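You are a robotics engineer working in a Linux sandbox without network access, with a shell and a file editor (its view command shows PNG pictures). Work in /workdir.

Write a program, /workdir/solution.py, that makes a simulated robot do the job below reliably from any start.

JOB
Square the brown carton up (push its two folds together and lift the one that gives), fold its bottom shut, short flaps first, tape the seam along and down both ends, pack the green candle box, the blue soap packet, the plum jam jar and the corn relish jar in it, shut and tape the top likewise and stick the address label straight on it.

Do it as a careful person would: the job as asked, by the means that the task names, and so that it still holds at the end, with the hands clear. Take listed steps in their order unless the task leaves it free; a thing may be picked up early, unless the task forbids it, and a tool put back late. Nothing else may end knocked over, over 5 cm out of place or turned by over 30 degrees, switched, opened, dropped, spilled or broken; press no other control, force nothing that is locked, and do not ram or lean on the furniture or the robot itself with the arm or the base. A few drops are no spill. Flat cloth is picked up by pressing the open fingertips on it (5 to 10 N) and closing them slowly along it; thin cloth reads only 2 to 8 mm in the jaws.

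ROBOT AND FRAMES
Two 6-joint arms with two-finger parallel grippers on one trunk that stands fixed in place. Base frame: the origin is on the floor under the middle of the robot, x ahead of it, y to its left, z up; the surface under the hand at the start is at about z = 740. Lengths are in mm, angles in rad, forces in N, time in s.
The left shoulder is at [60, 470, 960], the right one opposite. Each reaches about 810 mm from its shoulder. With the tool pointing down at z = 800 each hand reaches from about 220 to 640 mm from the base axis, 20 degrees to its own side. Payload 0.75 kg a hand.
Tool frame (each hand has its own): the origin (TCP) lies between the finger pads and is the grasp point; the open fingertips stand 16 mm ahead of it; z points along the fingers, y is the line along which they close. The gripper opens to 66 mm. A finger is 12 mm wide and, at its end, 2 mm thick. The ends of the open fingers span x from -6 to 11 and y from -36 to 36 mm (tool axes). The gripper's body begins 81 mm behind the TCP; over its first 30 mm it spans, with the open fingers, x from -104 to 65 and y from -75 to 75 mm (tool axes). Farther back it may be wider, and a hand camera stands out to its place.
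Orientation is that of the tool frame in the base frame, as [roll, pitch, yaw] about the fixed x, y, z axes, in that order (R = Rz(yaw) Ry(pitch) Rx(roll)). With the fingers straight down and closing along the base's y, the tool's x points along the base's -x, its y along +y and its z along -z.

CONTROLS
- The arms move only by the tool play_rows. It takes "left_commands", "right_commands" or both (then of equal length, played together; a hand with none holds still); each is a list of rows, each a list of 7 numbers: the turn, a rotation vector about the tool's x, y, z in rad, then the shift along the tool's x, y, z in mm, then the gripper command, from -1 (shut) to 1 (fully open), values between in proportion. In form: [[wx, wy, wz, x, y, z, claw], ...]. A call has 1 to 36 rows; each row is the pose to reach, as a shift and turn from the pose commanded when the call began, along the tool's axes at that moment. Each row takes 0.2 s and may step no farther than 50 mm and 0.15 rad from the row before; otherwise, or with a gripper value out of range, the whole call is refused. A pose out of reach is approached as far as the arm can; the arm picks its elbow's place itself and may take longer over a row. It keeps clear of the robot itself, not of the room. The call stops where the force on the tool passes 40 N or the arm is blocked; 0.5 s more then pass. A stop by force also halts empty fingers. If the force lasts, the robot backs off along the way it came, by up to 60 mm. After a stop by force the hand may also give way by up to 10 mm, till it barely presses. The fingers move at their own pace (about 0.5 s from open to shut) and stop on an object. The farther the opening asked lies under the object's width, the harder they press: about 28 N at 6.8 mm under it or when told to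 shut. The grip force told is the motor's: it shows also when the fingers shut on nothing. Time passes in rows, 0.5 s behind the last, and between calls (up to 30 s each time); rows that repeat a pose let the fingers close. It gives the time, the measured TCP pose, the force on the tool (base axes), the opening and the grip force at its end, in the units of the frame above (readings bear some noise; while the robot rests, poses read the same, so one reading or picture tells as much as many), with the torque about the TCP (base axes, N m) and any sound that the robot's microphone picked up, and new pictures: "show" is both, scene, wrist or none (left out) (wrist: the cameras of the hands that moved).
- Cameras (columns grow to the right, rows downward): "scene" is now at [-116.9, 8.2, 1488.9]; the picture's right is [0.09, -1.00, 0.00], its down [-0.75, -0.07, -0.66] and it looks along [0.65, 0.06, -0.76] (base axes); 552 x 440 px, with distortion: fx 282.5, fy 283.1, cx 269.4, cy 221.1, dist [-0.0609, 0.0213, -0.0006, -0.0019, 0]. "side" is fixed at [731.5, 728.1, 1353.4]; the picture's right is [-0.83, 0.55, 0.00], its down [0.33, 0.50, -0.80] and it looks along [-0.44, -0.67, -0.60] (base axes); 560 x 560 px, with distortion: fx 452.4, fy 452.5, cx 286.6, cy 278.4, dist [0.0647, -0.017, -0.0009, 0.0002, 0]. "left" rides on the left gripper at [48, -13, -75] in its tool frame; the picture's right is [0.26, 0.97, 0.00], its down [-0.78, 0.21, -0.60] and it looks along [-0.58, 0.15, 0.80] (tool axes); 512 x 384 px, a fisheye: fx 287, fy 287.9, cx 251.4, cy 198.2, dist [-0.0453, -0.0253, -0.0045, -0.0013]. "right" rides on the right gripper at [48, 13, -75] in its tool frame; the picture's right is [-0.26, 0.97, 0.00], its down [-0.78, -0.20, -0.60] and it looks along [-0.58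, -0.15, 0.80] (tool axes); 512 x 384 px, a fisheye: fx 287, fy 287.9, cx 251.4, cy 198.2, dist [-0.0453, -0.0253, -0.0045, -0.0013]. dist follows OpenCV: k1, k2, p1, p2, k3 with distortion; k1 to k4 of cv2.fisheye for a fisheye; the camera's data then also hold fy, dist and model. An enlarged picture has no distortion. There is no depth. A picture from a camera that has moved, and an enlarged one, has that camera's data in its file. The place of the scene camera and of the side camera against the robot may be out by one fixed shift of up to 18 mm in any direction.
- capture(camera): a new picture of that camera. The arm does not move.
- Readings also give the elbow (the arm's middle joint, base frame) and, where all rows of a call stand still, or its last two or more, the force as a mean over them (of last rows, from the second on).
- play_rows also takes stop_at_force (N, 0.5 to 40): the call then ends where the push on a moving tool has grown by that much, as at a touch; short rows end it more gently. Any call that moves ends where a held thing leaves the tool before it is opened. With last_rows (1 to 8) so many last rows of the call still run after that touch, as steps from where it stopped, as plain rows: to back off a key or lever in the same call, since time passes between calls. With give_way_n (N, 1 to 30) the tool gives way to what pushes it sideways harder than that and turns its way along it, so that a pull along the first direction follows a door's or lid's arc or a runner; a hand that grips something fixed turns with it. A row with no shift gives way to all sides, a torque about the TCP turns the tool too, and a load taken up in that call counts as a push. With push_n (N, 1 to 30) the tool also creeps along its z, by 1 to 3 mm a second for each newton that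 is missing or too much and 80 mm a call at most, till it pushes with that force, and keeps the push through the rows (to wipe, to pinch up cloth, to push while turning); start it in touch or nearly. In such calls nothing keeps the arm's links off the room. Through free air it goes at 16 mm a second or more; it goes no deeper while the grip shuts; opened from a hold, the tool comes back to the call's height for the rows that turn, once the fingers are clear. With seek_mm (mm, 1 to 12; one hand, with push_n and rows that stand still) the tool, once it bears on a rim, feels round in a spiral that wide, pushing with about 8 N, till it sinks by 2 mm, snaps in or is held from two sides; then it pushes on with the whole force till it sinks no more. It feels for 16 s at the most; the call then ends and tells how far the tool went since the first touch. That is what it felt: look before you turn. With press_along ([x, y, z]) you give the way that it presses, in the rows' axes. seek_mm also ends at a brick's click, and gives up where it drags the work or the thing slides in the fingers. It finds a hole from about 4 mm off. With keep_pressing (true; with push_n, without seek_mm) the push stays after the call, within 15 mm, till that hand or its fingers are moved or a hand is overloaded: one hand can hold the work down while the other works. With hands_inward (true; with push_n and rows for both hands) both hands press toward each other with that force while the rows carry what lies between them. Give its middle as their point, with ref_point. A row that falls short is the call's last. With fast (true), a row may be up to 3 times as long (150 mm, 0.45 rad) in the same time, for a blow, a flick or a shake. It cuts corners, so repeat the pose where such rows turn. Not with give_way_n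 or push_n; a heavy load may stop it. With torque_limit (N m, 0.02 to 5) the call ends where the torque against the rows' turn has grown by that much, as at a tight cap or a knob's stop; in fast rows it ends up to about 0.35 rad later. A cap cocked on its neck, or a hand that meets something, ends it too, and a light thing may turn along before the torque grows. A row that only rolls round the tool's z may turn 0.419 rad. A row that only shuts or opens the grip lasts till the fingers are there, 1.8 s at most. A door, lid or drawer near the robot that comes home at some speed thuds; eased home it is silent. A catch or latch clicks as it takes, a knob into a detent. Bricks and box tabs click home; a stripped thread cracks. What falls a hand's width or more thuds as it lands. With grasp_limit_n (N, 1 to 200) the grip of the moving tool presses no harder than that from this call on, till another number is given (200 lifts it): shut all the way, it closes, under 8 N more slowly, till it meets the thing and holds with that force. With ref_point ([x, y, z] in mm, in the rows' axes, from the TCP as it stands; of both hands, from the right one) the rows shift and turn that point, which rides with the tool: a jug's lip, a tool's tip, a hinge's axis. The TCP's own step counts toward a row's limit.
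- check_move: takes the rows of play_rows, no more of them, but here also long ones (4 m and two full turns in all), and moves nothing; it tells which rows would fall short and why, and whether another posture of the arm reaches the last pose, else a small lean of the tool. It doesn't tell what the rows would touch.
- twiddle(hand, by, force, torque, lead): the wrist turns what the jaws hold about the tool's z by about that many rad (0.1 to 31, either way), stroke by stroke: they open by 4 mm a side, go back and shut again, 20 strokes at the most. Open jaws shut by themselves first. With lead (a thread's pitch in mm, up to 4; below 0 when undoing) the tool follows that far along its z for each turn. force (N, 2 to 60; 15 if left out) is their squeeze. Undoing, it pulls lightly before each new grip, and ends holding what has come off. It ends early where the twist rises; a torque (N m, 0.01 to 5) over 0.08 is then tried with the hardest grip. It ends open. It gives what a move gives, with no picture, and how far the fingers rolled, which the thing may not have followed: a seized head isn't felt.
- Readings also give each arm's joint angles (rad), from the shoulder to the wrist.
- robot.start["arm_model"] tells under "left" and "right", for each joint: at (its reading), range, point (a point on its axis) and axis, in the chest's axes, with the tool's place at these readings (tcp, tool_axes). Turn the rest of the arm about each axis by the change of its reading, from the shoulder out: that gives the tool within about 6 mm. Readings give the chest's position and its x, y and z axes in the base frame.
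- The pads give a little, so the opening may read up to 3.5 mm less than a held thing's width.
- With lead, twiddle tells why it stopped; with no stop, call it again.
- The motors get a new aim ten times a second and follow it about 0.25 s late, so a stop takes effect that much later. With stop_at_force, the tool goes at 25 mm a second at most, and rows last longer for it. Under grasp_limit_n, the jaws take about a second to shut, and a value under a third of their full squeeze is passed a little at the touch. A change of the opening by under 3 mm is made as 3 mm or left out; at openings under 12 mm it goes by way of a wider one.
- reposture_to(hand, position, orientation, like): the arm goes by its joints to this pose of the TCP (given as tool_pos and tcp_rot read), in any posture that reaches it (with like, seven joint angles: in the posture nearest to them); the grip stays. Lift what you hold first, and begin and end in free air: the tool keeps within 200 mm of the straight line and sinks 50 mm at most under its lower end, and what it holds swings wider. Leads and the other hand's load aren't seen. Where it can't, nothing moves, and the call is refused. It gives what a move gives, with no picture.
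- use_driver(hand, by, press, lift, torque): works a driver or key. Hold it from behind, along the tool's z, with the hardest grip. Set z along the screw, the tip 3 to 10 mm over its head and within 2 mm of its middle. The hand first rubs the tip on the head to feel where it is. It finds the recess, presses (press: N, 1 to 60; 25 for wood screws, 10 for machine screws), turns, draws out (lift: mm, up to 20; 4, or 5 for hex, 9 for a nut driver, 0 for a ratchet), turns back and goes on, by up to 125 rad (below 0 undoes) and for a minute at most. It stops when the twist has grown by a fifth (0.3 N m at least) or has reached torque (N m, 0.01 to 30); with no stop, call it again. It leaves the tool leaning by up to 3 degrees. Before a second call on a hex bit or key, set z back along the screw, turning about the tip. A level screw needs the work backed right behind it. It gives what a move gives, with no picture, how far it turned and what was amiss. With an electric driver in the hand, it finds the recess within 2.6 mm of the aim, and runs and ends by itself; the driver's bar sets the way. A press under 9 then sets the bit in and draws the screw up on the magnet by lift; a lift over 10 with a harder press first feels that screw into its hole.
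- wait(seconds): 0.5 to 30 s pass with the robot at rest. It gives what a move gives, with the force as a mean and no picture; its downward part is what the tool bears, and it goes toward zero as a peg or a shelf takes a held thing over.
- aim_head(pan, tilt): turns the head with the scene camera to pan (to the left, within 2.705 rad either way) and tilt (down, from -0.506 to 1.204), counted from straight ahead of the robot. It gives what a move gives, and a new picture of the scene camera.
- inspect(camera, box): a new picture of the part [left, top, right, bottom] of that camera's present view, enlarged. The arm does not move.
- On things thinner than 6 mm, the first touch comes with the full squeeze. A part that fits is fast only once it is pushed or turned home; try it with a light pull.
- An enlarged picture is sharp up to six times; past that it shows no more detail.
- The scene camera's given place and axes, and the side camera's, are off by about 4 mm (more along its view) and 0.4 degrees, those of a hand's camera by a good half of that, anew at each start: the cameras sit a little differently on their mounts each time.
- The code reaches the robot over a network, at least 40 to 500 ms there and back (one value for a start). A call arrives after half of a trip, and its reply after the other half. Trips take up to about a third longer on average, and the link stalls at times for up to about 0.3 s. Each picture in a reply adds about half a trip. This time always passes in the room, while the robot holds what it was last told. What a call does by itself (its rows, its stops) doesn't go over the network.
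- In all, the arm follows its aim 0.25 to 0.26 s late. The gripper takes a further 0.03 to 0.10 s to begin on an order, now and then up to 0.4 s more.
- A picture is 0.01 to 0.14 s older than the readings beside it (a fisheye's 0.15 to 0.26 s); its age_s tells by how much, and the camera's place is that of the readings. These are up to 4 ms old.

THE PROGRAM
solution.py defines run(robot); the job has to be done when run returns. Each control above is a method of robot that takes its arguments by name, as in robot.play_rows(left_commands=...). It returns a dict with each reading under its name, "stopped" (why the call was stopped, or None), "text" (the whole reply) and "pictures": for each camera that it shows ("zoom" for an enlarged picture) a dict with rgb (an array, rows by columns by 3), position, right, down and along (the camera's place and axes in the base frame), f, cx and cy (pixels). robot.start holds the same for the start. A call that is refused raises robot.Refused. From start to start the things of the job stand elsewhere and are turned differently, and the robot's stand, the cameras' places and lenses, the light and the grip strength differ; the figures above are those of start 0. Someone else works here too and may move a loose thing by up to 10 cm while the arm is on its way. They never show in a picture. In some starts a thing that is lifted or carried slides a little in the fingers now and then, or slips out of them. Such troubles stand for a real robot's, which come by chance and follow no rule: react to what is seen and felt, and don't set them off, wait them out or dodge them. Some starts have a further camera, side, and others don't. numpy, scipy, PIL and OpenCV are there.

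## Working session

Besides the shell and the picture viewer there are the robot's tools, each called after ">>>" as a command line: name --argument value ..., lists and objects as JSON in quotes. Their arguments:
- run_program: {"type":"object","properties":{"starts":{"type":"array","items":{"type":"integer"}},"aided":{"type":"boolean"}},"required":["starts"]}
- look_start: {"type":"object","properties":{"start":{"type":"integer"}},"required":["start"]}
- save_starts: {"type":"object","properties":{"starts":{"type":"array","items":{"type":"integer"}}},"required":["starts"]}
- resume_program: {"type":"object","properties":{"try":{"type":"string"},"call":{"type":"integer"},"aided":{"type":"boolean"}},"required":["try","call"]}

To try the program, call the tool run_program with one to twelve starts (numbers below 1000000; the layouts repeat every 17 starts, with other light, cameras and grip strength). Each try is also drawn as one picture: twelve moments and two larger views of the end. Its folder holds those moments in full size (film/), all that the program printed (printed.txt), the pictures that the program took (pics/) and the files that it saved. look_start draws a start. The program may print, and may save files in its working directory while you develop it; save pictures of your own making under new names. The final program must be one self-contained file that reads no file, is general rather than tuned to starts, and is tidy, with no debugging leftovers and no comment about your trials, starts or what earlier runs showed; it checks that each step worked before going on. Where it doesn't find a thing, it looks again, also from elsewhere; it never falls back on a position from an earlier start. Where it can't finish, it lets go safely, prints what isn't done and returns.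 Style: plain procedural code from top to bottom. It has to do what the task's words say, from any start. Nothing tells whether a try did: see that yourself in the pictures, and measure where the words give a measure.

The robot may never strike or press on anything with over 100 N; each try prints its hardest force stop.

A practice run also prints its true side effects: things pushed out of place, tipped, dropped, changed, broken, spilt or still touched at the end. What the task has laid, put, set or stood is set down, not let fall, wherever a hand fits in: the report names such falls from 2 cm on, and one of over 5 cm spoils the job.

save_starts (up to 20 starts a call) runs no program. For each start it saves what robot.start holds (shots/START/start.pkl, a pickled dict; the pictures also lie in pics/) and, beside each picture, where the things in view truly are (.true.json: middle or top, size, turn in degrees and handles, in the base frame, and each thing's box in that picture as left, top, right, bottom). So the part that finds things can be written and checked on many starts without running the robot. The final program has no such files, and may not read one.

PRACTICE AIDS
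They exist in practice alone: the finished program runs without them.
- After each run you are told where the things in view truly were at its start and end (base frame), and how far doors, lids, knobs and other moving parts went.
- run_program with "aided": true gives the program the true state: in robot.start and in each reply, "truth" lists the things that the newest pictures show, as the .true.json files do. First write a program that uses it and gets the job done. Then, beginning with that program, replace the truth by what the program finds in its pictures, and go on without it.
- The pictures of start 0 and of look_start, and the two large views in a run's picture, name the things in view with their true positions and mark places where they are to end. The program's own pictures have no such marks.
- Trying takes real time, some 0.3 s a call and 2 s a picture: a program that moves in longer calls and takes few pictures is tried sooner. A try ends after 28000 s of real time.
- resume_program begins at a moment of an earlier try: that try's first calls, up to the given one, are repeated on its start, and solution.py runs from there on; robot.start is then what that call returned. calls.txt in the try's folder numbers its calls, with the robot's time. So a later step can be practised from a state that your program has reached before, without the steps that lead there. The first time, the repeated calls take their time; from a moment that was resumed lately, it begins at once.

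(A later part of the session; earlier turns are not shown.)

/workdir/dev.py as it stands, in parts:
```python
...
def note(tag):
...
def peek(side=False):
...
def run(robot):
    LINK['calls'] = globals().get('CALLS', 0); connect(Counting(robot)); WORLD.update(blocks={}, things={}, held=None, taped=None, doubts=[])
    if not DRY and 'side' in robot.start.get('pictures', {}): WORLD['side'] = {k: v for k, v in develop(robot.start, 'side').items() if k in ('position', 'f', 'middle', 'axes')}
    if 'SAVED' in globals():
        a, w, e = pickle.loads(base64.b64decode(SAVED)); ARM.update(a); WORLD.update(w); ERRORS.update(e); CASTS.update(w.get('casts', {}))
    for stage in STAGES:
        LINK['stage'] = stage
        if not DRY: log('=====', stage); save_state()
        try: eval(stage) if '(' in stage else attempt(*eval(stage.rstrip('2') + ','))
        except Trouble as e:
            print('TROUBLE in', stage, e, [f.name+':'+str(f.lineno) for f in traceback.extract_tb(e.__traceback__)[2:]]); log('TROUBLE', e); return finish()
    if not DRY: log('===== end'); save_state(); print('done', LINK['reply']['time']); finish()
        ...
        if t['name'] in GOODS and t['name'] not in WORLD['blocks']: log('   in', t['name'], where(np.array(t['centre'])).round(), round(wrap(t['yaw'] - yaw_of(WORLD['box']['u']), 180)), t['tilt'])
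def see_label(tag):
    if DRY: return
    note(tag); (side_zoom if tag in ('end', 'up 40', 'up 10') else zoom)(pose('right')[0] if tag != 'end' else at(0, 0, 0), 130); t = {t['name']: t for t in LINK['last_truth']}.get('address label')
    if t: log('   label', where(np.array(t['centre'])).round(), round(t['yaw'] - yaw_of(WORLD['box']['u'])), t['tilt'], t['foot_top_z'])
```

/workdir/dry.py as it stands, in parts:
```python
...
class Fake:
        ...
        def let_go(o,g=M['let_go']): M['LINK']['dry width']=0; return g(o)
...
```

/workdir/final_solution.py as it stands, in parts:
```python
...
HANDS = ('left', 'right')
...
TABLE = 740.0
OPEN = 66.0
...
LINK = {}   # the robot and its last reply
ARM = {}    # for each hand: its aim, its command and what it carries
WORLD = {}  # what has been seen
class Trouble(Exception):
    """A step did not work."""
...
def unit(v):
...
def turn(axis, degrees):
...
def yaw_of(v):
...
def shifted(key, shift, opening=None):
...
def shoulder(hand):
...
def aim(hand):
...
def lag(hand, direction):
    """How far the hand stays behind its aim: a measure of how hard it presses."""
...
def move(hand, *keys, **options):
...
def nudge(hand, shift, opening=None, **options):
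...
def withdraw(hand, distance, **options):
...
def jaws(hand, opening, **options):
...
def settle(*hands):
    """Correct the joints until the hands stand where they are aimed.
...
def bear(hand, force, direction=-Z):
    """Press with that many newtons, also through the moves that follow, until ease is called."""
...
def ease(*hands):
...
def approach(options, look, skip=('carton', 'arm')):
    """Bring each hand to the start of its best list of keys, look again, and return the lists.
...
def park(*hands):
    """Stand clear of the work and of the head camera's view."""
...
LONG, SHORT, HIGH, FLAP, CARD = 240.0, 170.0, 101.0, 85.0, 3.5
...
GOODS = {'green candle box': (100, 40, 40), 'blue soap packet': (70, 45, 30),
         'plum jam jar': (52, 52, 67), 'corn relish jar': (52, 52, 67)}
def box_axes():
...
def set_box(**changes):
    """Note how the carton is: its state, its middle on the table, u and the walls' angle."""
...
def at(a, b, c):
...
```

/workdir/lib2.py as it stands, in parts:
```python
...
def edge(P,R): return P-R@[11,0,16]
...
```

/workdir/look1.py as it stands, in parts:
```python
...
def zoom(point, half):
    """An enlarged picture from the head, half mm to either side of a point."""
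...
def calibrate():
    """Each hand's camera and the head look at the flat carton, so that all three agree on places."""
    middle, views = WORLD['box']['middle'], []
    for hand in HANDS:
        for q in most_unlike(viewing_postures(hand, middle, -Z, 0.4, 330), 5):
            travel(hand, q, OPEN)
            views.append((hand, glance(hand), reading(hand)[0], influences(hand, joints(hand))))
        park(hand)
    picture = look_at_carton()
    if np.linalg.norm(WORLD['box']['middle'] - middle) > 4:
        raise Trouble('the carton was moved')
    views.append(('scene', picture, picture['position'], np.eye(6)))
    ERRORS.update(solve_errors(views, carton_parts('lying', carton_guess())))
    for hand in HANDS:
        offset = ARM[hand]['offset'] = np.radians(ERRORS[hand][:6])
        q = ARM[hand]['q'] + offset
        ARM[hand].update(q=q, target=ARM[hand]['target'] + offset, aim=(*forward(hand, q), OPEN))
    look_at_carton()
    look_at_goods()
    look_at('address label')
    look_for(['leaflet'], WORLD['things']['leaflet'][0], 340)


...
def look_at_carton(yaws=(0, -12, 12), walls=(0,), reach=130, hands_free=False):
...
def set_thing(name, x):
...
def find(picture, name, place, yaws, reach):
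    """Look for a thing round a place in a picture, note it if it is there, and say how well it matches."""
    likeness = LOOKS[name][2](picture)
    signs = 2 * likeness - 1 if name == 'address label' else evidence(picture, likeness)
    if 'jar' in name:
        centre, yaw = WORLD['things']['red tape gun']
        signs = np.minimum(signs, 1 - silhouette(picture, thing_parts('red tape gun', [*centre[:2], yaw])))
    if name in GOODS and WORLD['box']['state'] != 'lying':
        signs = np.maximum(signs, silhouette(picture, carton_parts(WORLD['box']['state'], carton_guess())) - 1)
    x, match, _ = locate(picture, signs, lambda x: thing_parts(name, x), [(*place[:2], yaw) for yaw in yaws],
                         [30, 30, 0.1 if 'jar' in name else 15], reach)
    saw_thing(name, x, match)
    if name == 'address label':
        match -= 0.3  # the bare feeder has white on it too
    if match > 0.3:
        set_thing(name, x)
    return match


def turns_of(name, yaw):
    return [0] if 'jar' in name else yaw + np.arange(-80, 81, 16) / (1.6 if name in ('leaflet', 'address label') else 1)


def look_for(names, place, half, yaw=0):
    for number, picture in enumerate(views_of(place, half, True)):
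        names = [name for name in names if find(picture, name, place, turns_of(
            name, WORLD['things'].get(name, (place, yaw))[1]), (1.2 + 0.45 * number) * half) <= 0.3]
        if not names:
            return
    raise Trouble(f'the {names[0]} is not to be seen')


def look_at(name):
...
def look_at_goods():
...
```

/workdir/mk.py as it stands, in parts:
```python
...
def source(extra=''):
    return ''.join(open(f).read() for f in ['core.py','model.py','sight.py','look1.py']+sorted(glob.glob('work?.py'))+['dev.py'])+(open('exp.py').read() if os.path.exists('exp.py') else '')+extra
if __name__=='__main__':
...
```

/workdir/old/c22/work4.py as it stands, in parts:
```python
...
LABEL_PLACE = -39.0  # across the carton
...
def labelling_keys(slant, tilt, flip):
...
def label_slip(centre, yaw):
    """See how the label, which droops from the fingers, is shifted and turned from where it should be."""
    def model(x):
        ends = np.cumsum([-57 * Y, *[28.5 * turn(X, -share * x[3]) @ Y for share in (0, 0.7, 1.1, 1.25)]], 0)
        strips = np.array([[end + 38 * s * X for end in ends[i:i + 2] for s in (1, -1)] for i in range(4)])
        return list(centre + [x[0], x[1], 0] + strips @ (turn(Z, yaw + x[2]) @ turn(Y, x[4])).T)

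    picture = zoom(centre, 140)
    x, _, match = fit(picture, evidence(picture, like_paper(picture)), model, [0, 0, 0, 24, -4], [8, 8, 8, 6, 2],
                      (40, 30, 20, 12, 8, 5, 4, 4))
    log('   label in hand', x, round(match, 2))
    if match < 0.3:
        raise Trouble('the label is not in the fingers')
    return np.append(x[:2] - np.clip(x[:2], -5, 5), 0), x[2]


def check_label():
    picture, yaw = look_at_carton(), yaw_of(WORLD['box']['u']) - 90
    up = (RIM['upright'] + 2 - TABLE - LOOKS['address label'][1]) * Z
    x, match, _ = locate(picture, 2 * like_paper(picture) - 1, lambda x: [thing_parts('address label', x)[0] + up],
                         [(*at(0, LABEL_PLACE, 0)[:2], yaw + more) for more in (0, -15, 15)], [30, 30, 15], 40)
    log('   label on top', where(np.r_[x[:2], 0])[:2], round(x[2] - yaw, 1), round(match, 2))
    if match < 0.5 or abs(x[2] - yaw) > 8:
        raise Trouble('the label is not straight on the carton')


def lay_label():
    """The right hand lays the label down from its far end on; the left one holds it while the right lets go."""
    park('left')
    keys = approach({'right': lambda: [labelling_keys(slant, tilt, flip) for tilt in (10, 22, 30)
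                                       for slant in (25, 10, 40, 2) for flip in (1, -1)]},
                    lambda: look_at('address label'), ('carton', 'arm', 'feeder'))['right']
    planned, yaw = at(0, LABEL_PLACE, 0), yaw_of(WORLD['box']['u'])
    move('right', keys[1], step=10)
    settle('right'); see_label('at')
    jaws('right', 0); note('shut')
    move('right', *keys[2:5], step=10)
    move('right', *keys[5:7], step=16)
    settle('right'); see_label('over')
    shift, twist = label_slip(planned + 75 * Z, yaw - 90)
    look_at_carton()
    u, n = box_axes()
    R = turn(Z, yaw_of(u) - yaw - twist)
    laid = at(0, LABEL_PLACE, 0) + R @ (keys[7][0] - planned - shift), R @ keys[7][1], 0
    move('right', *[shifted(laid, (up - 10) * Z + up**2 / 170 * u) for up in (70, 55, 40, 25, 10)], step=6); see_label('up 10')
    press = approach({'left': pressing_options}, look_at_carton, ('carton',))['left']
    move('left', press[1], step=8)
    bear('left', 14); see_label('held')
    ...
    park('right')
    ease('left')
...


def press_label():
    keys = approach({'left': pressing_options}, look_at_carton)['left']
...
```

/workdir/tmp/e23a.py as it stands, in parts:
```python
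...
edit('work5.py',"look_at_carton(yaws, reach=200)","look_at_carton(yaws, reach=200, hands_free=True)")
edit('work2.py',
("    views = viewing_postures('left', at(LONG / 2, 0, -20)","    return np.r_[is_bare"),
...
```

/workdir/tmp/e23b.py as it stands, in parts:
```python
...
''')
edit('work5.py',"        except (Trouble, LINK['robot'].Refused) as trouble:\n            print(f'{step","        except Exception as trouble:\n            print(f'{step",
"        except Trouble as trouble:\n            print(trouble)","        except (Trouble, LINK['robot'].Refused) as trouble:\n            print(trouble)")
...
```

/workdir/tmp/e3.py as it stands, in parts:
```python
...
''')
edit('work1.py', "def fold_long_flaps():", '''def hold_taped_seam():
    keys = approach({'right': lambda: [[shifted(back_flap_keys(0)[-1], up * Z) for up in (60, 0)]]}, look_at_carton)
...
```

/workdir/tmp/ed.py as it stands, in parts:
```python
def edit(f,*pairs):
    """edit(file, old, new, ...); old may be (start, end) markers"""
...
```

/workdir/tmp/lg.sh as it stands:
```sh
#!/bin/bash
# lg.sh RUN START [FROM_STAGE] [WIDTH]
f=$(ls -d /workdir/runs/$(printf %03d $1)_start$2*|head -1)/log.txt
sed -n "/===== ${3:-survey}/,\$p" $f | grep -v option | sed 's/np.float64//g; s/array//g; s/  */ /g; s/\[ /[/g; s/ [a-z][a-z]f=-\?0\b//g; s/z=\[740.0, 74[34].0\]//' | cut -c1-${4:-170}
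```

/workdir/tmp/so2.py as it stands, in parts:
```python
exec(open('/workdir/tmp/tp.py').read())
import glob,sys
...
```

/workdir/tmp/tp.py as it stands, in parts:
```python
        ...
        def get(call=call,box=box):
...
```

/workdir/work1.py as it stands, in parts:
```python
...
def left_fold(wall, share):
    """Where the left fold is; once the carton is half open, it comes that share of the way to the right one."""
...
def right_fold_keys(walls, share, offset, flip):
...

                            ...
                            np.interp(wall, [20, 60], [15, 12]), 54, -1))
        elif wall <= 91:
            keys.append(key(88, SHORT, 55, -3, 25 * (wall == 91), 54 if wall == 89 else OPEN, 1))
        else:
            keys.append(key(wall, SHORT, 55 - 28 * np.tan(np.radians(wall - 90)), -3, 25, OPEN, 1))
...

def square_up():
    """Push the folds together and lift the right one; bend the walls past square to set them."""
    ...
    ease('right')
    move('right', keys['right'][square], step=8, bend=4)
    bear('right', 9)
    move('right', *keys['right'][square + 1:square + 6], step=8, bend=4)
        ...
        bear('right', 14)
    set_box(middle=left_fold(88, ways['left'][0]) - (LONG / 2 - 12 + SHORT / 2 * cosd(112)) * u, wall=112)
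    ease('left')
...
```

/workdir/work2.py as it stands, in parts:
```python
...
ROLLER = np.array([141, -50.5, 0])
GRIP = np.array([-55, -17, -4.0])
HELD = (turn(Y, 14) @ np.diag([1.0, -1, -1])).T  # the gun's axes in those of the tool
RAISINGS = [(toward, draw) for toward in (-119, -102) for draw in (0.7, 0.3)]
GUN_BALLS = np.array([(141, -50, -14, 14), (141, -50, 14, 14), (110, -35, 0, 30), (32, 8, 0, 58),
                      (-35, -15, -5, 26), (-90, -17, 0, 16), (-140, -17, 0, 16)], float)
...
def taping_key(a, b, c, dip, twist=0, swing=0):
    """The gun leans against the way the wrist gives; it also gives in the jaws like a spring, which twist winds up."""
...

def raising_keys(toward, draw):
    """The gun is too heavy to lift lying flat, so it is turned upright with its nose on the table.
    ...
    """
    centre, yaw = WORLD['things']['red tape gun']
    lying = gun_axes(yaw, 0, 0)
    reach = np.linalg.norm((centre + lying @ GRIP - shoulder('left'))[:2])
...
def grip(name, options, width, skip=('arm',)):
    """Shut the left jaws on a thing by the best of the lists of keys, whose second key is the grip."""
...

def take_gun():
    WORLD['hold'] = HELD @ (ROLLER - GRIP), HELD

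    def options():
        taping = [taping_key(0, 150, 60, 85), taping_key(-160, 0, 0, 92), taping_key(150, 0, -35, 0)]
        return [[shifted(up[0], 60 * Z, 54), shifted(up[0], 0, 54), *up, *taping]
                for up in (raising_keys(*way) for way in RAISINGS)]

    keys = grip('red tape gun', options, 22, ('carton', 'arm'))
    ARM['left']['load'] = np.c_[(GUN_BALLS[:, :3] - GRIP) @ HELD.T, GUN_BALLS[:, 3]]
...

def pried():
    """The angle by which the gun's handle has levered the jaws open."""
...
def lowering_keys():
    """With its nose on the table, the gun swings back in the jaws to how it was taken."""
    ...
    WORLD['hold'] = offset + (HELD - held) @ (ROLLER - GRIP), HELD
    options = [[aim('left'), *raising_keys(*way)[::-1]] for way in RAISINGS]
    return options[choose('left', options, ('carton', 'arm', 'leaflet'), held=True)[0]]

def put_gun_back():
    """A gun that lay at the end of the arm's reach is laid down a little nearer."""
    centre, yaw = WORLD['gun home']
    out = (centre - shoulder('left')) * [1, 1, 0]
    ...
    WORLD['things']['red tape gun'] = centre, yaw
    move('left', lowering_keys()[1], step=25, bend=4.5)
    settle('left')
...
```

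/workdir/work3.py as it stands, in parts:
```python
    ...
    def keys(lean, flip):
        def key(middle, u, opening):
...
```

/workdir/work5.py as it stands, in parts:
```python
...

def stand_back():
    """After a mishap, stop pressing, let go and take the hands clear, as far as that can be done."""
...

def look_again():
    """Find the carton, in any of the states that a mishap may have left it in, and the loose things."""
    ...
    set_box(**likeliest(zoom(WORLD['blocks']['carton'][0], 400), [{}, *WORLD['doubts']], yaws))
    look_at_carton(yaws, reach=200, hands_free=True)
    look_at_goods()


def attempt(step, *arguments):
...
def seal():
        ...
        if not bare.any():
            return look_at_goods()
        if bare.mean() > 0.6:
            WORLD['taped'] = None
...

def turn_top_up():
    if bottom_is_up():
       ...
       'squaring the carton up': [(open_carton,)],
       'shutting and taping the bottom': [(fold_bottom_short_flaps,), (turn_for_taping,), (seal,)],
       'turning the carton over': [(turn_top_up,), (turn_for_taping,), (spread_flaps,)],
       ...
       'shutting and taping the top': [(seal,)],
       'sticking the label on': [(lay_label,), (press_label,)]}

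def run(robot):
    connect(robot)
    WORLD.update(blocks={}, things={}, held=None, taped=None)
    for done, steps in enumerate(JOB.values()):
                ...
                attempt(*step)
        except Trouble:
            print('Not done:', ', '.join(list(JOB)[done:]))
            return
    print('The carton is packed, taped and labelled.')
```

```bash
cd /workdir && mkdir -p old/c23 && cp *.py old/c23/ && cat tmp/ed.py && cat > tmp/e1.py <<'E'
import sys; sys.path.insert(0,'/workdir/tmp'); from ed import edit
edit('work1.py',
"""        elif wall <= 91:
            keys.append(key(88, SHORT, 55, -3, 25 * (wall == 91), 54 if wall == 89 else OPEN, 1))
""","""        elif wall <= 90:
            keys.append(key(88, SHORT, 45, -3, 0, 44 if wall == 89 else OPEN, 1))
        elif wall == 91:
            keys.append(key(88, SHORT, 50, -3, 25, OPEN, 1))
""",
("    move('right', keys['right'][square], step=8, bend=4)\n","    set_box(middle=left_fold(88"),
"""    step_behind_wall(keys['right'][square:square + 6])
""",
"def square_up():",
'''def step_behind_wall(keys):
    """The inner right fingertip holds the upper wall while the outer one steps over the edge."""
    for _ in range(3):
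        move('right', keys[0], step=8, bend=4)
        bear('right', 10)
        move('right', *keys[1:3], step=12)
        move('right', *keys[3:], step=8, bend=4)
        note('stepped')
        if lag('right', -Z) < 22:
            break
    bear('right', 14)
    note('caged'); peek()
    if not -15 < lag('right', -Z) < 22:
        raise Trouble('the fingertip is not behind the wall')


def square_up():''')
edit('look1.py', "- middle) > 4:", "- middle) > 8:")
E
python3 tmp/e1.py && sed -n '/^def step_behind/,/^def upper_wall/p' work1.py; cat mk.py; sed -n '/^def turn_to/,/^def let_go/p;/^def packing_keys/,$p' work3.py
```

```text
def edit(f,*pairs):
    """edit(file, old, new, ...); old may be (start, end) markers"""
    s=open(f).read()
    for a,b in zip(pairs[::2],pairs[1::2]):
        if isinstance(a,tuple):
            i=s.index(a[0]); j=s.index(a[1],i) if a[1] else len(s); s=s[:i]+b+s[j:]
        else:
            assert s.count(a)==1,(f,a,s.count(a)); s=s.replace(a,b)
    open(f,'w').write(s)
def step_behind_wall(keys):
    """The inner right fingertip holds the upper wall while the outer one steps over the edge."""
    for _ in range(3):
        move('right', keys[0], step=8, bend=4)
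        bear('right', 10)
        move('right', *keys[1:3], step=12)
        move('right', *keys[3:], step=8, bend=4)
        note('stepped')
        if lag('right', -Z) < 22:
            break
    bear('right', 14)
    note('caged'); peek()
    if not -15 < lag('right', -Z) < 22:
        raise Trouble('the fingertip is not behind the wall')


def square_up():
    """Push the folds together and lift the right one; bend the walls past square to set them."""
    rise = [2, *range(8, 89, 4)]
    walls = {'left': rise, 'right': [*rise, 89, 90, 90, 91, *range(92, 129, 4), *range(124, 99, -4)]}
    for height in (9, 10.5, 7.5, 12, 6, 9):
        ways = fold_ways()
        keys = lift_fold(ways, walls, height) if WORLD['box']['wall'] < 8 else catch_fold(ways, walls)
        if keys:
            break
        leave_folds()
    else:
        raise Trouble('no fold gives')
    square, u = len(rise), WORLD['box']['u']
    for force, first, last in ((10, 7, 12), (6, 12, 17), (3, 17, square)):
        press_folds(force)
        play({h: k[first:last] for h, k in keys.items()}, step=14)
        note('arc')
    ease('right')
    step_behind_wall(keys['right'][square:square + 6])
    set_box(middle=left_fold(88, ways['left'][0]) - (LONG / 2 - 12 + SHORT / 2 * cosd(112)) * u, wall=112)
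    ease('left')
    move('left', *keys['left'][-2:])
    park('left')
    for first in (square + 6, square + 10):
        move('right', *keys['right'][first:first + 4], step=12)
        bear('right', 12)
        note('bent'); peek()
    move('right', *keys['right'][square + 14:-2], step=12)
    look_at_carton(walls=(0, -20, 20, -45, -70))
    if WORLD['box']['wall'] < 80:
        raise Trouble('the carton did not open')


def upper_wall():
"""mk.py FIRST LAST [TRY_FOLDER] : solution.py for the stages FIRST..LAST (resumed at FIRST from that try)"""
import sys,pickle,base64,glob,re,os
ALL=[l.strip() for l in open('stages.txt') if l.strip()]
def source(extra=''):
    return ''.join(open(f).read() for f in ['core.py','model.py','sight.py','look1.py']+sorted(glob.glob('work?.py'))+['dev.py'])+(open('exp.py').read() if os.path.exists('exp.py') else '')+extra
if __name__=='__main__':
    a,b=sys.argv[1:3]; stages=ALL[ALL.index(a):ALL.index(b)+1] if b in ALL else b.split(";")
    extra=f'\nSTAGES={stages!r}\n'
    if len(sys.argv)>3:
        d=glob.glob(f'runs/{int(sys.argv[3]):03d}_start'+(sys.argv[4] if len(sys.argv)>4 else '*'))[0]; marks=[l for l in open(d+'/log.txt') if '=====' in l]
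        line=[l for l in marks if l.split('===== ')[1].strip()==a] or [marks[-1]]
        call=int(line[0][1:].split()[0]); f=open(d+'/state.pkl','rb')
        while True:
            s=pickle.load(f)
            if s[0]==call: break
        extra+=f'CALLS={call}\nSAVED={base64.b64encode(s[1])!r}\n'; print('resume',os.path.basename(d),'call',call,line[0].strip())
    open('solution.py','w').write(source(extra))
def turn_to(yaw):
    """Push the long walls near opposite ends."""
    keys = approach({h: lambda h=h: [turning_keys(SIDE[h], yaw, swing, flip) for swing in (0, -20) for flip in (1, -1)]
                     for h in HANDS}, look_at_carton)
    play({h: k[1:] for h, k in keys.items()}, step=7)
    set_box(u=heading(yaw))
    look_at_carton()


def turn_over():
    def options(hand, *place):
        ways = [(way, lead, swing) for lead in (15, 32) for swing in (6, -6) for way in (1, -1)]
        return [flipping_keys(hand, *place, *way, flip) for way in (ways if hand == 'right' else [(0, 0, 0)])
                for flip in (1, -1)]

    plan = max([(aside, yaw) for aside in (0, 25, 50) for yaw in (24, 12, 0)],
               key=lambda plan: sum(rate(h, options(h, *plan))[0] for h in HANDS))
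    log('   option', plan)
    keys = approach({h: lambda h=h: options(h, *plan) for h in HANDS}, look_at_carton)
    n = box_axes()[1]
    inward = {h: -SIDE[h] * n for h in HANDS}
    play({h: k[1:2] for h, k in keys.items()}, step=15)
    before = {h: lag(h, inward[h]) for h in HANDS}
    for _ in range(8):
        play({h: [shifted(aim(h), 4 * inward[h])] for h in HANDS})
        if sum(lag(h, inward[h]) - before[h] for h in HANDS) > 7 or DRY:
            break
    else:
        raise Trouble('the carton is not between the hands')
    fix = {h: n * ((pose(h)[0] - k[2][0]) @ n) for h, k in keys.items()}
    for h in HANDS:
        ARM[h]['force'] = 8 * inward[h]
    play({h: [shifted(k[2], fix[h])] * 2 for h, k in keys.items()})
    log(fix); note('clamped')
    for a, b in ((3, 4), (4, 10), (10, 16)):
        across = unit((keys['left'][b - 1][0] - keys['right'][b - 1][0]) * [1, 1, 0])
        for h in HANDS:
            inward[h] = -SIDE[h] * across
            ARM[h]['force'] = 8 * inward[h]
        play({h: [shifted(key, fix[h]) for key in k[a:b]] for h, k in keys.items()}, step=8, bend=5)
        note(f'key {b}'); peek()
    set_box(state='upright', folds=[0, 0, 0, 0], wall=180 - WORLD['box']['wall'],
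            middle=WORLD['station'] + plan[0] * Y, u=heading(plan[1]))
    ease(*HANDS)
    play({h: [shifted(aim(h), up * Z - out * inward[h]) for out, up in ((13, 0), (14, 0), (18, 60), (45, 85))]
          for h in HANDS}, step=10)


def spreading_keys(side, swing, flip):
    """The shut fingers lay a long flap outward from inside; it springs half way back."""
    R = slanting(swing - 90 * side, 30, flip)
    keys = [tips_at(on_long_flap(side, 0, 62, fold) - side * box_axes()[1] * 9 * cosd(fold), R, 0)
            for fold in (22, 10, 0, -15, -30, -45, -60, -75, -82)]
    return [shifted(keys[0], 70 * Z), *keys, shifted(keys[-1], 110 * Z)]


def spread_flaps():
    keys = approach({h: lambda h=h: [spreading_keys(SIDE[h], swing, flip) for swing in (0, 25, -25) for flip in (1, -1)]
                     for h in HANDS}, look_at_carton, ('carton',))
    play({h: k[1:-1] for h, k in keys.items()}, step=9)
    note('spread'); peek()
    play({h: k[-1:] for h, k in keys.items()}, step=14)
    set_box(folds=[-40, 0, -40, 0])
    look_at_carton()
    park('right')


def grip_on(name, yaw, pitch):
    """The key that has a good between the open jaws, with the camera's side toward yaw."""
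    centre, height = WORLD['things'][name][0], GOODS[name][2]
    return tips_at(centre + (height / 2 - 6 - 0.57 * height) * Z, leaning(heading(yaw), pitch), OPEN)


def grips_on(name, pitch):
    yaws = range(0, 360, 30) if 'jar' in name else WORLD['things'][name][1] + np.array([0, 180])
    return [grip_on(name, yaw, pitch) for yaw in yaws]


def take(name, options):
    keys = grip(name, options, GOODS[name][1])
    position, R, _ = keys[1]
    centre, half, turned = WORLD['blocks'].pop(name)
    ARM['left']['load'] = np.array([[*R.T @ (centre + s * (half[0] - half[1]) * turned[:, 0] - position),
                                     np.hypot(half[1], half[2])] for s in (1, -1)])
    return keys


def let_go(opening):
def packing_keys(name, pitch, offset):
    """Boxes go in tilted, so that the hand keeps off the back flap."""
    a, b, c, tilt, _ = PLACES[name]
    u = WORLD['box']['u']
    keys = []
    for inward, up, least in ((1, 185, 20), (1, 110, 10), (0.5, 50, 0), (0.3, 6, 0), (0, 0, 0)):
        R = turn(u, -max(tilt, least)) @ leaning(u, pitch)
        rise = GOODS[name][2] / 2 * cosd(tilt) + GOODS[name][1] / 2 * sind(tilt) + 4
        keys.append((at(a, b + inward * 1.6 * tilt, FLOOR + c + rise + up) + R @ offset, R, 0))
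    return keys


def pack(name):
    (middle, yaw), least = taping_place(), -16
    if rate('left', free_grips(name, least))[1] is None:
        fetch_out(name)
        least = -40
    if np.linalg.norm(WORLD['box']['middle'] - middle) > 30 or abs(yaw_of(WORLD['box']['u']) - yaw) > 10:
        draw_open_carton(middle, yaw)
    keys = take(name, lambda: free_grips(name, least))
    pitch = np.degrees(np.arcsin(keys[1][1][2, 0]))
    note('gripped')
    offset = keys[1][1].T @ (keys[1][0] - WORLD['things'][name][0])
    move('left', keys[2], step=20)
    keys = approach({'left': lambda: [packing_keys(name, pitch, offset)]}, look_at_carton)['left']
    try:
        move('left', *keys[1:3], step=16)
        settle('left')
        move('left', *keys[3:], step=7)
    except Trouble as trouble:
        print(f'{name}: {trouble}')
    note('placed'); peek()
    if (pose('left')[0] - keys[-1][0])[2] > (27 if gap('left') > 20 else 60):
        raise Trouble(f'the {name} has not gone into its place')
    let_go(min(OPEN, GOODS[name][1] + 14))
    withdraw('left', 35, step=10)
    move('left', *[shifted(k, 0, aim('left')[2]) for k in keys[1::-1]], step=20)
    see_goods()
```

```bash
cd /workdir && cat > tmp/e2.py <<'E'
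import sys; sys.path.insert(0,'/workdir/tmp'); from ed import edit
edit('work4.py',
("    if match < 0.3:\n        raise Trouble('the label is not in the fingers')","def check_label"),
"""    if match > 0.3:
        return np.append(x[:2] - np.clip(x[:2], -5, 5), 0), x[2]
    place, turned = WORLD['things']['address label']
    if find(zoom(place, 180), 'address label', place, [turned], 40) > 0.3:
        WORLD['label'] = None
        raise Trouble('the label is still on the feeder')
    return np.zeros(3), 0


""",
("def lay_label():","def press_label():"),
'''def take_label():
    """Pinch the label's free end and peel it off the feeder."""
    keys = approach({'right': lambda: [labelling_keys(slant, tilt, flip) for tilt in (10, 22, 30)
                                       for slant in (25, 10, 40, 2) for flip in (1, -1)]},
                    lambda: look_at('address label'), ('carton', 'arm', 'feeder'))['right']
    move('right', keys[1], step=10)
    settle('right'); see_label('at')
    WORLD['label'] = keys, at(0, LABEL_PLACE, 0), yaw_of(WORLD['box']['u'])
    move('right', *[shifted(keys[1], 3 * Z, opening) for opening in (20, 20, 0, 0, 0)]); note('shut'); fault('shut')
    move('right', *keys[2:5], step=10)


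def raise_label():
    jaws('right', 0)
    nudge('right', max(0, TABLE + 205 - aim('right')[0][2]) * Z, step=10)


def lay_label():
    """The right hand lays the label down from its far end on, and the left one holds it there."""
    park('left')
    if not WORLD['label']:
        take_label()
    keys, planned, yaw = WORLD['label']
    move('right', *keys[5:7], step=16)
    settle('right'); see_label('over')
    shift, twist = label_slip(planned + 75 * Z, yaw - 90)
    look_at_carton()
    u, n = box_axes()
    R = turn(Z, yaw_of(u) - yaw - twist)
    laid = at(0, LABEL_PLACE, 0) + R @ (keys[7][0] - planned - shift), R @ keys[7][1], 0
    move('right', *[shifted(laid, (up - 10) * Z + up**2 / 170 * u) for up in (70, 55, 40, 25, 10)], step=6); see_label('up 10')
    press = approach({'left': pressing_options}, look_at_carton, ('carton',))['left']
    move('left', press[1], step=8)
    bear('left', 14); see_label('held')


def let_label_go():
    WORLD['label'] = None
    move('right', *[shifted(aim('right'), 8 * Z, 16)] * 2)
    withdraw('right', 60, step=8); see_label('gone')
    park('right')
    ease('left')
    nudge('left', 32 * Z, step=10)


''')
edit('work5.py',
("def stand_back():","def look_again():"),
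'''def do_if_possible(*steps):
    for step, *arguments in steps:
        try:
            step(*arguments)
        except (Trouble, LINK['robot'].Refused) as trouble:
            print(trouble)


def stand_back():
    """After a mishap, stop pressing, let go of all but the label and take the hands clear."""
    ease(*HANDS)
    if WORLD['label']:
        do_if_possible((back_off, 'left'), (raise_label,), (park, 'left'))
    else:
        do_if_possible((back_off, 'right'), *[(set_down,)] * 3, (give_up_load,), (back_off, 'left'),
                       (park, 'right'), (park, 'left'))


''',
"""hands_free=True)
    look_at_goods()
""","""hands_free=True)
    if WORLD['taped'] != 'upright':
        look_at_goods()
""",
"            return look_at_goods()\n","            return\n",
"(turn_for_taping,), (seal,)],","(turn_for_taping,), (seal,), (check_gun,)],",
"[(lay_label,), (press_label,)]}","[(lay_label,), (let_label_go,), (press_label,)],\n       'putting the tape gun back': [(check_gun,)]}",
"held=None, taped=None)","held=None, label=None, taped=None)",
"""        except Trouble:
            print('Not done:'""","""        except Trouble:
            if WORLD['label']:
                do_if_possible((feel, {'right': -Z}, 210, 5), (let_label_go,))
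            print('Not done:'""",
"def turn_top_up():","""def check_gun():
    look_at_goods()
    straighten_gun()


def turn_top_up():""")
edit('look1.py',
("def turns_of(","def look_for("),
'''def turns_of(name, yaw):
    if name == 'red tape gun':
        return range(-266, 90, 16)
    return [0] if 'jar' in name else yaw + np.arange(-80, 81, 16) / (1 if name in GOODS else 1.6)


''')
edit('work2.py',
"def raising_keys(toward, draw):","def raising_keys(centre, yaw, toward, draw):",
"""    centre, yaw = WORLD['things']['red tape gun']
    lying = gun_axes""","    lying = gun_axes",
("def take_gun():","def pried():"),
'''def straighten_gun():
    """A gun that has slipped out of the fingers is slid back to its place by the handle."""
    def options():
        return [[shifted(keys[0], 60 * Z, 54), shifted(keys[0], 0, 54), *keys] for keys in (
            [raising_keys(centre + t * (home - centre), yaw + t * (home_yaw - yaw), 0, 0)[0] for t in shares]
            for centre, yaw in [WORLD['things']['red tape gun']] for shares in [np.linspace(0, 1, 10)])]

    WORLD['hold'] = HELD @ (ROLLER - GRIP), HELD
    for _ in range(3):
        centre, yaw = WORLD['things']['red tape gun']
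        home, home_yaw = WORLD.get('gun home', (centre, yaw))
        if abs(yaw - home_yaw) < 22 and np.linalg.norm(centre - home) < 42:
            return
        move('left', *grip('red tape gun', options, 22, ('carton', 'arm'))[3:], step=10, bend=4.5)
        set_thing('red tape gun', [*home[:2], home_yaw])
        let_go(54)
        nudge('left', 80 * Z)
        park('left')
        look_at_goods()


def take_gun():
    """A gun that lies at the end of the arm's reach is later laid down a little nearer."""
    def options():
        taping = [taping_key(0, 150, 60, 85), taping_key(-160, 0, 0, 92), taping_key(150, 0, -35, 0)]
        return [[shifted(up[0], 60 * Z, 54), shifted(up[0], 0, 54), *up, *taping]
                for up in (raising_keys(*WORLD['things']['red tape gun'], *way) for way in RAISINGS)]

    straighten_gun()
    keys = grip('red tape gun', options, 22, ('carton', 'arm'))
    ARM['left']['load'] = np.c_[(GUN_BALLS[:, :3] - GRIP) @ HELD.T, GUN_BALLS[:, 3]]
    del WORLD['blocks']['red tape gun']
    centre, yaw = WORLD['things']['red tape gun']
    out = (centre - shoulder('left')) * [1, 1, 0]
    WORLD.setdefault('gun home', (centre - unit(out) * np.clip(np.linalg.norm(out) - 550, 5, 22), yaw))
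    move('left', *keys[3:9], step=15, bend=4.5)
    move('left', *keys[9:11], step=25, bend=4.5)
    note('gun up')


''',
"*raising_keys(*way)[::-1]]","*raising_keys(*WORLD['gun home'], *way)[::-1]]",
("def put_gun_back():","    move('left', lowering_keys()[1]"),
"""def put_gun_back():
    centre, yaw = WORLD['things']['red tape gun'] = WORLD['gun home']
""")
edit('work2.py',
("    def options():\n        return [[shifted(keys[0], 60","    WORLD['hold'] = HELD @ (ROLLER - GRIP), HELD\n    for _"),
"""    def options():
        ends = [np.append(*lying) for lying in (WORLD['things']['red tape gun'], WORLD['gun home'])]
        keys = [raising_keys(x[:3], x[3], *RAISINGS[0])[0] for x in np.linspace(*ends, 10)]
        return [[shifted(keys[0], 60 * Z, 54), shifted(keys[0], 0, 54), *keys]]

""")
edit('dev.py',"held=None, taped=None, doubts=[])","held=None, label=None, taped=None, doubts=[])","def see_label(tag):","FAULTS = set()\ndef fault(tag):\n    if tag in FAULTS: FAULTS.remove(tag); raise Trouble('made-up fault ' + tag)\ndef see_label(tag):")
E
python3 tmp/e2.py; cat stages.txt; cat final.py; grep -n "raising_keys\|gun home" *.py | grep -v "^solution\|^fallback\|^final_"; cat dry.py | head -70; python3 tmp/mv.py 112
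```

```text
survey
calibrate
open_carton
fold_bottom_short_flaps
turn_for_taping
seal
turn_top_up
turn_for_taping2
spread_flaps
pack,'green candle box'
pack,'blue soap packet'
pack,'plum jam jar'
pack,'corn relish jar'
seal2
lay_label
press_label
"""final.py : writes final_solution.py (and with 'go', solution.py) without the development code"""
import re,glob,ast,sys,builtins
src=''.join(open(f).read() for f in ['core.py','model.py','sight.py','look1.py']+sorted(glob.glob('work?.py')))
DEV={'log','note','peek','check','log_trouble','saw_carton','saw_thing','saw_held','see_roller','see_goods','see_label'}
isdev=lambda n:isinstance(n,ast.Expr) and isinstance(n.value,ast.Call) and getattr(n.value.func,'id',0) in DEV
lines=src.split('\n'); cuts=[]
for n in ast.walk(ast.parse(src)):
    if isinstance(n,ast.If) and not n.orelse and all(map(isdev,n.body)): cuts.append(n)
for n in ast.walk(ast.parse(src)):
    if isdev(n) and not any(c.lineno<=n.lineno<=c.end_lineno for c in cuts if isinstance(c,ast.If)): cuts.append(n)
for n in sorted(cuts,key=lambda n:(-n.lineno,-n.col_offset)):
    a,b=lines[n.lineno-1][:n.col_offset],lines[n.end_lineno-1][n.end_col_offset:]
    new=a.rstrip('; ')+b if a.strip() else a+b.lstrip('; ')
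    lines[n.lineno-1:n.end_lineno]=[new] if new.strip() else []
s='\n'.join(lines)
for a,b in ((" and (push('right', u) > 4 or DRY)"," and push('right', u) > 4"),(" or (DRY and way > 36)",""),(" or DRY",""),(" and not DRY",""),(" 'rgb': rgb,","")): s=s.replace(a,b)
s=re.sub(r' or \(DRY and [^)]*\)','',s)
T=ast.parse(s)
stored={n.id for n in ast.walk(T) if isinstance(n,ast.Name) and not isinstance(n.ctx,ast.Load)}|{n.name for n in ast.walk(T) if isinstance(n,(ast.FunctionDef,ast.ClassDef,ast.ExceptHandler))}|{n.arg for n in ast.walk(T) if isinstance(n,ast.arg)}|{'np','cv2','Rotation'}|set(dir(builtins))
used={n.id for n in ast.walk(T) if isinstance(n,ast.Name) and isinstance(n.ctx,ast.Load)}
print('undefined',used-stored); print('unused',{n for n in stored-used-set(dir(builtins)) if n and n!='_'})
print('long',[i+1 for i,l in enumerate(s.split('\n')) if len(l)>124],'lines',s.count('\n'),'semicolons',[i+1 for i,l in enumerate(s.split('\n')) if '); ' in l and '"""' not in l])
open('final_solution.py','w').write(s)
if 'go' in sys.argv: open('solution.py','w').write(s)
work2.py:36:def raising_keys(centre, yaw, toward, draw):
work2.py:77:        ends = [np.append(*lying) for lying in (WORLD['things']['red tape gun'], WORLD['gun home'])]
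work2.py:78:        keys = [raising_keys(x[:3], x[3], *RAISINGS[0])[0] for x in np.linspace(*ends, 10)]
work2.py:84:        home, home_yaw = WORLD.get('gun home', (centre, yaw))
work2.py:100:                for up in (raising_keys(*WORLD['things']['red tape gun'], *way) for way in RAISINGS)]
work2.py:108:    WORLD.setdefault('gun home', (centre - unit(out) * np.clip(np.linalg.norm(out) - 550, 5, 22), yaw))
work2.py:284:    options = [[aim('left'), *raising_keys(*WORLD['gun home'], *way)[::-1]] for way in RAISINGS]
work2.py:289:    centre, yaw = WORLD['things']['red tape gun'] = WORLD['gun home']
"""Kinematics-only stand-in: dry.py [-v] START... (all stages)"""
import sys,pickle,json,glob,time,numpy as np
from scipy.spatial.transform import Rotation as Rot
import core as K, mk
class Fake:
    class Refused(Exception): pass
    def __init__(s,n):
        s.start=pickle.load(open(f'shots/{n}/start.pkl','rb')); T={}
        for f in glob.glob(f'shots/{n}/pics/*.true.json'):
            for t in json.load(open(f))['things']: T[t['name']]=t
        if 'red tape gun' not in T:
            c,y={4:((480,370),-82),9:((640,330),-82),13:((610,450),-82),14:((560,390),-60),16:((570,470),-82)}[n]
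            T['red tape gun']={'name':'red tape gun','centre':[*c,769],'size':[307,125,58],'yaw':y}
        s.start['truth']=list(T.values()); s.r=dict(s.start); s.calls=0; s.pics=0
        s.cmd={h:(np.array(s.r[h+'_tool_pos']),Rot.from_euler('xyz',s.r[h+'_tcp_rot']).as_matrix()) for h in K.HANDS}
        s.q={h:np.delete(np.array(s.r[h+'_joint angles']),2) for h in K.HANDS}; s.qc={h:s.q[h].copy() for h in K.HANDS}
    def out(s,dt=0.1):
        s.calls+=1; s.r=dict(s.r); s.r['time']=round(s.r['time']+dt,1); s.r['stopped']=None; s.r['text']=''; return s.r
    def play_rows(s,**kw):
        r=s.out(0)
        for h in K.HANDS:
            rows=kw.get(h+'_commands')
            if not rows: continue
            assert len(rows)<=36
            p0,R0=s.cmd[h]
            for row in rows:
                p=p0+R0@row[3:6]; R=R0@Rot.from_rotvec(row[:3]).as_matrix(); q=K.inverse(h,p,R,s.qc[h])
                if q is None: print('DRY: out of reach',s.M['LINK']['stage'],h,p); continue
                if np.abs(q-s.qc[h]).max()>0.7: print('DRY: jump',s.M['LINK']['stage'],h,p,(q-s.qc[h]).round(2).tolist())
                s.qc[h]=q; w,sag=K.softness(q); s.q[h]=np.clip(s.q[h],q+sag-w,q+sag+w)
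            s.cmd[h]=(p,R); pm,Rm=K.forward(h,s.q[h])
            r[h+'_tool_pos']=pm.tolist(); r[h+'_tcp_rot']=Rot.from_matrix(Rm).as_euler('xyz').tolist()
            r[h+'_joint angles']=np.insert(s.q[h],2,0).tolist(); r[h+'_finger_gap']=max(33*(1+rows[-1][6]),s.width(h)); n=len(rows)
        r['time']=round(r['time']+0.2*n+0.6,1)
        return r
    def width(s,h): return s.M['LINK'].get('dry width') if h=='left' and s.M['LINK'].get('dry width') else 2.5
    def wait(s,seconds): return s.out(seconds)
    def capture(s,camera): return s.out()
    def inspect(s,camera,box): return s.out()
    def aim_head(s,pan,tilt): return s.out()
LEAF=[[f+96,e-210,0] for f,e in zip([640,670,660,670,545,572,560,590,730,730,680,620,610,740,700,570,690],[220,230,170,130,170,230,90,160,130,110,50,170,240,160,120,150,230])]
def one(n):
    import io,contextlib
    buf=io.StringIO()
    with contextlib.redirect_stdout(buf):
        t=time.time(); R=Fake(n); M={'DRY':True,'VERBOSE':'-v' in sys.argv,'TRUE_LEAFLET':'-l' in sys.argv}; exec(compile(mk.source(f'\nSTAGES={mk.ALL!r}\n'),'sol','exec'),M); R.M=M
        def feel(ds,reach,**kw): M['play']({h:[M['shifted'](M['aim'](h),(18 if h=='right' and len(ds)>1 else 10)*d)] for h,d in ds.items()}); return True
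        def survey():
            W=M['WORLD']; W.update(blocks={},things={}); M['park'](*K.HANDS); T={t['name']:t for t in R.start['truth']}; t=T['brown carton']; u=-K.heading(t['yaw'])
            M['set_box'](state='lying',middle=np.array(t['centre'])-85*u,u=u,wall=2.2,folds=[0]*4)
            for k in (*M['GOODS'],'red tape gun','address label'): M['set_thing'](k,[*T[k]['centre'][:2],T[k]['yaw']])
            M['set_thing']('leaflet',LEAF[n]); M['choose_station']()
        for k in ('calibrate','look_at_carton','look_at','look_at_goods','look_from_hand','look_at_held_gun','likeliest','check_label','glance'): M[k]=lambda *a,**k:None
        M['look_at_held_gun']=lambda *a:True; M['is_bare']=lambda *a:np.zeros(1,bool)
        M['bottom_is_up']=lambda:M['WORLD']['box']['state']=='standing'
        M['label_slip']=lambda *k:(np.zeros(3),0)
        def grip(name,options,width,*a,g=M['grip']): M['LINK']['dry width']=width; return g(name,options,width,*a)
        def let_go(o,g=M['let_go']): M['LINK']['dry width']=0; return g(o)
        def attempt(step,*a): M['WORLD']['doubts']=[]; return step(*a)
        M.update(grip=grip,let_go=let_go,attempt=attempt)
        M['survey']=survey; exec(open('dry_more.py').read(),M)
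        M['feel']=feel; M['squeeze']=lambda:12; M['press_folds']=lambda f:None; M['span']=lambda c=iter(range(0,-1000,-10)):next(c); M['bear']=lambda *a:None; M['run'](R)
    return f"--- {n}: {R.calls} calls {R.r['time']} s, cpu {time.time()-t:.0f} "+' '.join(f'{k}({v})' for k,v in M['LINK'].get('warn',{}).items() if v)+"\n"+buf.getvalue()
if __name__=='__main__':
    from multiprocessing import Pool
    starts=[int(a) for a in sys.argv[1:] if a[0]!='-'] or range(17)
    with Pool(2) as P:
        for s in P.imap(one,starts): print(s,end='')
112_start119 candle@361-376(pack,'green )[ 60. -70.]
112_start120 soap@144-153(square_up)[11. 31.] relish@519-522(pack,'corn r)[-7. 90.]
112_start121 relish@52-64(open_carton)[-34. 180.] soap@64-75(free_carton)[ 8. 16.]
112_start122 relish@51-60(open_carton)[14. 75.] soap@78-89(square_up)[-25. 252.]
112_start123
112_start124
112_start125 relish@53-63(open_carton)[126. 119.] soap@63-74(free_carton)[-77.  12.]
112_start126
112_start127 relish@50-63(square_up)[ -3. 207.]
112_start128 relish@51-61(open_carton)[146.  90.] soap@61-72(square_up)[-85. 312.]
112_start129 candle@50-60(open_carton)[62. 31.] relish@60-70(free_carton)[ -4. 120.]
112_start130
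```

```bash
cd /workdir && export OMP_NUM_THREADS=1; sed -i "s/^seal$/seal\ncheck_gun/; s/^press_label$/let_label_go\npress_label\ncheck_gun2/" stages.txt && sed -i "s/'see_label'}/'see_label','fault'}/" final.py && python3 final.py && python3 dry.py 0 5 11 | grep -v option; echo "FAULTS.add('shut')" > exp.py; python3 mk.py lay_label check_gun2 112 130; rm exp.py
```

```text
undefined set()
unused {'run'}
long [868] lines 2458 semicolons []
--- 0: 315 calls 793.6 s, cpu 9 lay_label:l(arm=-12)
--- 5: 335 calls 827.4 s, cpu 10 lay_label:l(arm=-12)
--- 11: 328 calls 833.2 s, cpu 10 open_carton:r(feeder=-17) pack,'green candle box':l8(jam=-5) lay_label:l(arm=-13)
resume 112_start130 call 564 [564 1050.4] ===== lay_label
```

>>> resume_program --try "112_start130" --call 564 --aided true

```text
start 130: the program ran to its end; ended at 1150 s after 63 calls; force stops 0; side effects: none; picture: runs/113_start130/film.png
truly, at the start (base frame, mm): brown carton middle [322.0, 52.0, 742.0], turned -80.0 degrees; green candle box middle [359.0, 437.0, 760.0], turned -92.0 degrees; brown carton inside top [278.0, 45.0, 828.0], turned -80.0 degrees; blue soap packet middle [363.0, 340.0, 755.0], turned -1.0 degrees; plum jam jar middle [282.0, 440.0, 773.0], turned -179.0 degrees; corn relish jar middle [273.0, 312.0, 773.0], turned -25.0 degrees; address label middle [407.0, -308.0, 815.0], turned -123.0 degrees; brown carton left wall middle [316.0, 87.0, 749.0], turned to 2.0 degrees (shut 90.0, open 0.0); brown carton front top flap middle [414.0, 68.0, 742.0], turned to 0.0 degrees (shut 90.0, open 0.0); brown carton back wall middle [351.0, -115.0, 752.0], turned to 178.0 degrees (shut 90.0, open 0.0); brown carton left top flap middle [405.0, 102.0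, 749.0], turned to 0.0 degrees (shut 90.0, open 0.0); brown carton back top flap middle [443.0, -99.0, 752.0], turned to 0.0 degrees (shut 90.0, open 0.0); brown carton front bottom flap middle [229.0, 37.0, 742.0], turned to 0.0 degrees (shut 90.0, open 0.0); brown carton left bottom flap middle [227.0, 72.0, 749.0], turned to 0.0 degrees (shut 90.0, open 0.0); brown carton back bottom flap middle [258.0, -131.0, 752.0], turned to 0.0 degrees (shut 90.0, open 0.0); leaflet middle [661.0, 16.0, 873.0], turned -100.0 degrees
truly, at the end (base frame, mm): brown carton middle [317.0, 90.0, 792.0], turned 39.0 degrees; green candle box middle [432.0, 4.0, 767.0], turned 40.0 degrees; brown carton inside top [372.0, 23.0, 748.0], turned 39.0 degrees; blue soap packet middle [435.0, 2.0, 802.0], turned -140.0 degrees; plum jam jar middle [413.0, 81.0, 781.0], turned 100.0 degrees; corn relish jar middle [354.0, 33.0, 777.0], turned 15.0 degrees; address label middle [406.0, -2.0, 845.0], turned -50.0 degrees; label feeder middle [429.0, -323.0, 777.0], turned -123.0 degrees; red tape gun middle [512.0, 442.0, 769.0], turned -100.0 degrees
truly, parts that move: brown carton left wall turns from 90 (shut) to 0 (open) degrees: 2 at the start, 2 to 135 on the way, 88.4 at the end; brown carton front top flap turns from 90 (shut) to 0 (open) degrees: 0 at the start, -85.7 to 90.3 on the way, 90.1 at the end; brown carton back wall turns from 90 (shut) to 0 (open) degrees: 178 at the start, 45 to 178 on the way, 91.6 at the end; brown carton left top flap turns from 90 (shut) to 0 (open) degrees: 0 at the start, 0 to 161.1 on the way, 90 at the end; brown carton back top flap turns from 90 (shut) to 0 (open) degrees: 0 at the start, -85 to 90.3 on the way, 90.2 at the end;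 brown carton front bottom flap turns from 90 (shut) to 0 (open) degrees: 0 at the start, -1 to 90.5 on the way, 90 at the end; brown carton left bottom flap turns from 90 (shut) to 0 (open) degrees: 0 at the start, 0 to 172 on the way, 89.7 at the end; brown carton back bottom flap turns from 90 (shut) to 0 (open) degrees: 0 at the start, -12.5 to 90.4 on the way, 90 at the end
lay_label: made-up fault shut
done 1148.8
```

```bash
cd /workdir && bash tmp/lg.sh 113 130 lay_label 170 | head -40; python3 mk.py lay_label 'check_gun;take_gun();put_gun_back();check_gun' 112 119
```

```text
[564 1051.0] ===== lay_label
[568 1067.4] saw address [400. -306. -123.] m 0.91 err [-7. 2. -0.]
[573 1072.9] at l: e=[-0.9 1.2 0.3] F=[3. -1. 2.] gap=66/0N r: e=[0.8 0.4 0.6] F=[-2. -0. 2.] gap=36/0N
[574 1072.9] label [-179. -285. -28.] -162 0 [814.0, 816.0]
[575 1075.3] shut l: e=[-1.1 1.2 0.5] F=[4. 1. 2.] gap=66/0N r: e=[0.3 1.9 4.4] F=[-2. -1. 5.] gap=0/34N
[575 1075.3] TROUBLE made-up fault shut lay_label:2320 take_label:2307 fault:2614
[581 1084.1] marks [5993.]
[582 1084.1] look [367. 26.] yaw 39 wall 92 m 0.92 err [-7. 1. -0. 1.] btf=90 ftf=90 ltf=90
[587 1093.0] over l: e=[-1.9 2.3 1.1] F=[5. 2. 3.] gap=66/0N r: e=[0.6 -1. -1.7] F=[0. -0. -3.] gap=0/33N
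[588 1093.0] label [5. -48. 52.] -91 23 [873.0, 918.0]
[589 1093.0] label in hand [-7.1 1.3 -2.6 16.9 -5.5] 0.43
[590 1093.0] look [367. 26.] yaw 39 wall 92 m 0.80 err [-6. 1. -0. 1.] btf=90 ftf=90 ltf=90 rtf=90
[591 1098.3] up 10 l: e=[-1.9 2.3 1.1] F=[3. 2. 2.] gap=66/0N r: e=[2.5 1.3 8.2] F=[-2. -3. 9.] gap=0/33N
[592 1098.3] label [12. -44. 9.] -89 9 [844.0, 859.0]
[594 1103.6] look [367. 26.] yaw 39 wall 92 m 0.78 err [-6. 1. -0. 1.] btf=90 ftf=90 ltf=90 rtf=90
[600 1109.8] held l: e=[3. -0.2 9.7] F=[-3. 2. 15.] gap=27/0N r: e=[2.9 1.2 8.1] F=[-2. -1. 8.] gap=0/33N
[601 1109.8] label [12. -44. 13.] -89 27 [845.0, 867.0]
[601 1109.8] ===== let_label_go
[603 1113.3] gone l: e=[3. -0.2 9.8] F=[-4. 5. 15.] gap=27/1N r: e=[0.8 1.4 -0.4] F=[-4. -2. 2.] gap=16/0N
[604 1113.3] label [13. -46. 6.] -89 8 [845.0, 854.0]
[606 1120.6] ===== press_label
[608 1123.1] look [367. 26.] yaw 39 wall 92 m 0.94 err [-6. 1. -0. 1.] btf=90 ftf=90 ltf=90 rtf=90
[622 1148.8] end l: e=[1. -0.5 -1.2] F=[4. 1. 2.] gap=27/0N r: e=[1.4 -4.5 -5. ] F=[4. -1. 2.] gap=16/0N
[623 1148.8] label [13. -46. 2.] -89 0 [844.0, 845.0]
[624 1148.8] look [367. 26.] yaw 39 wall 92 m 0.91 err [-2. 6. -0. 5.] 
[624 1148.8] label on top [8.4 -41.8] 1.4 0.89
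[624 1148.8] ===== check_gun2
[625 1148.8] saw tape [508. 443. -100.] m 0.70 err [-4. 1. 0.]
[625 1148.8] ===== end
[625 1148.8] END
[626 1148.8] true [369. 20.] yaw 39 wall 88 
[627 1148.8] true [369. 20.] yaw 39 wall 88 
resume 112_start119 call 614 [614 1295.5] ===== lay_label
```

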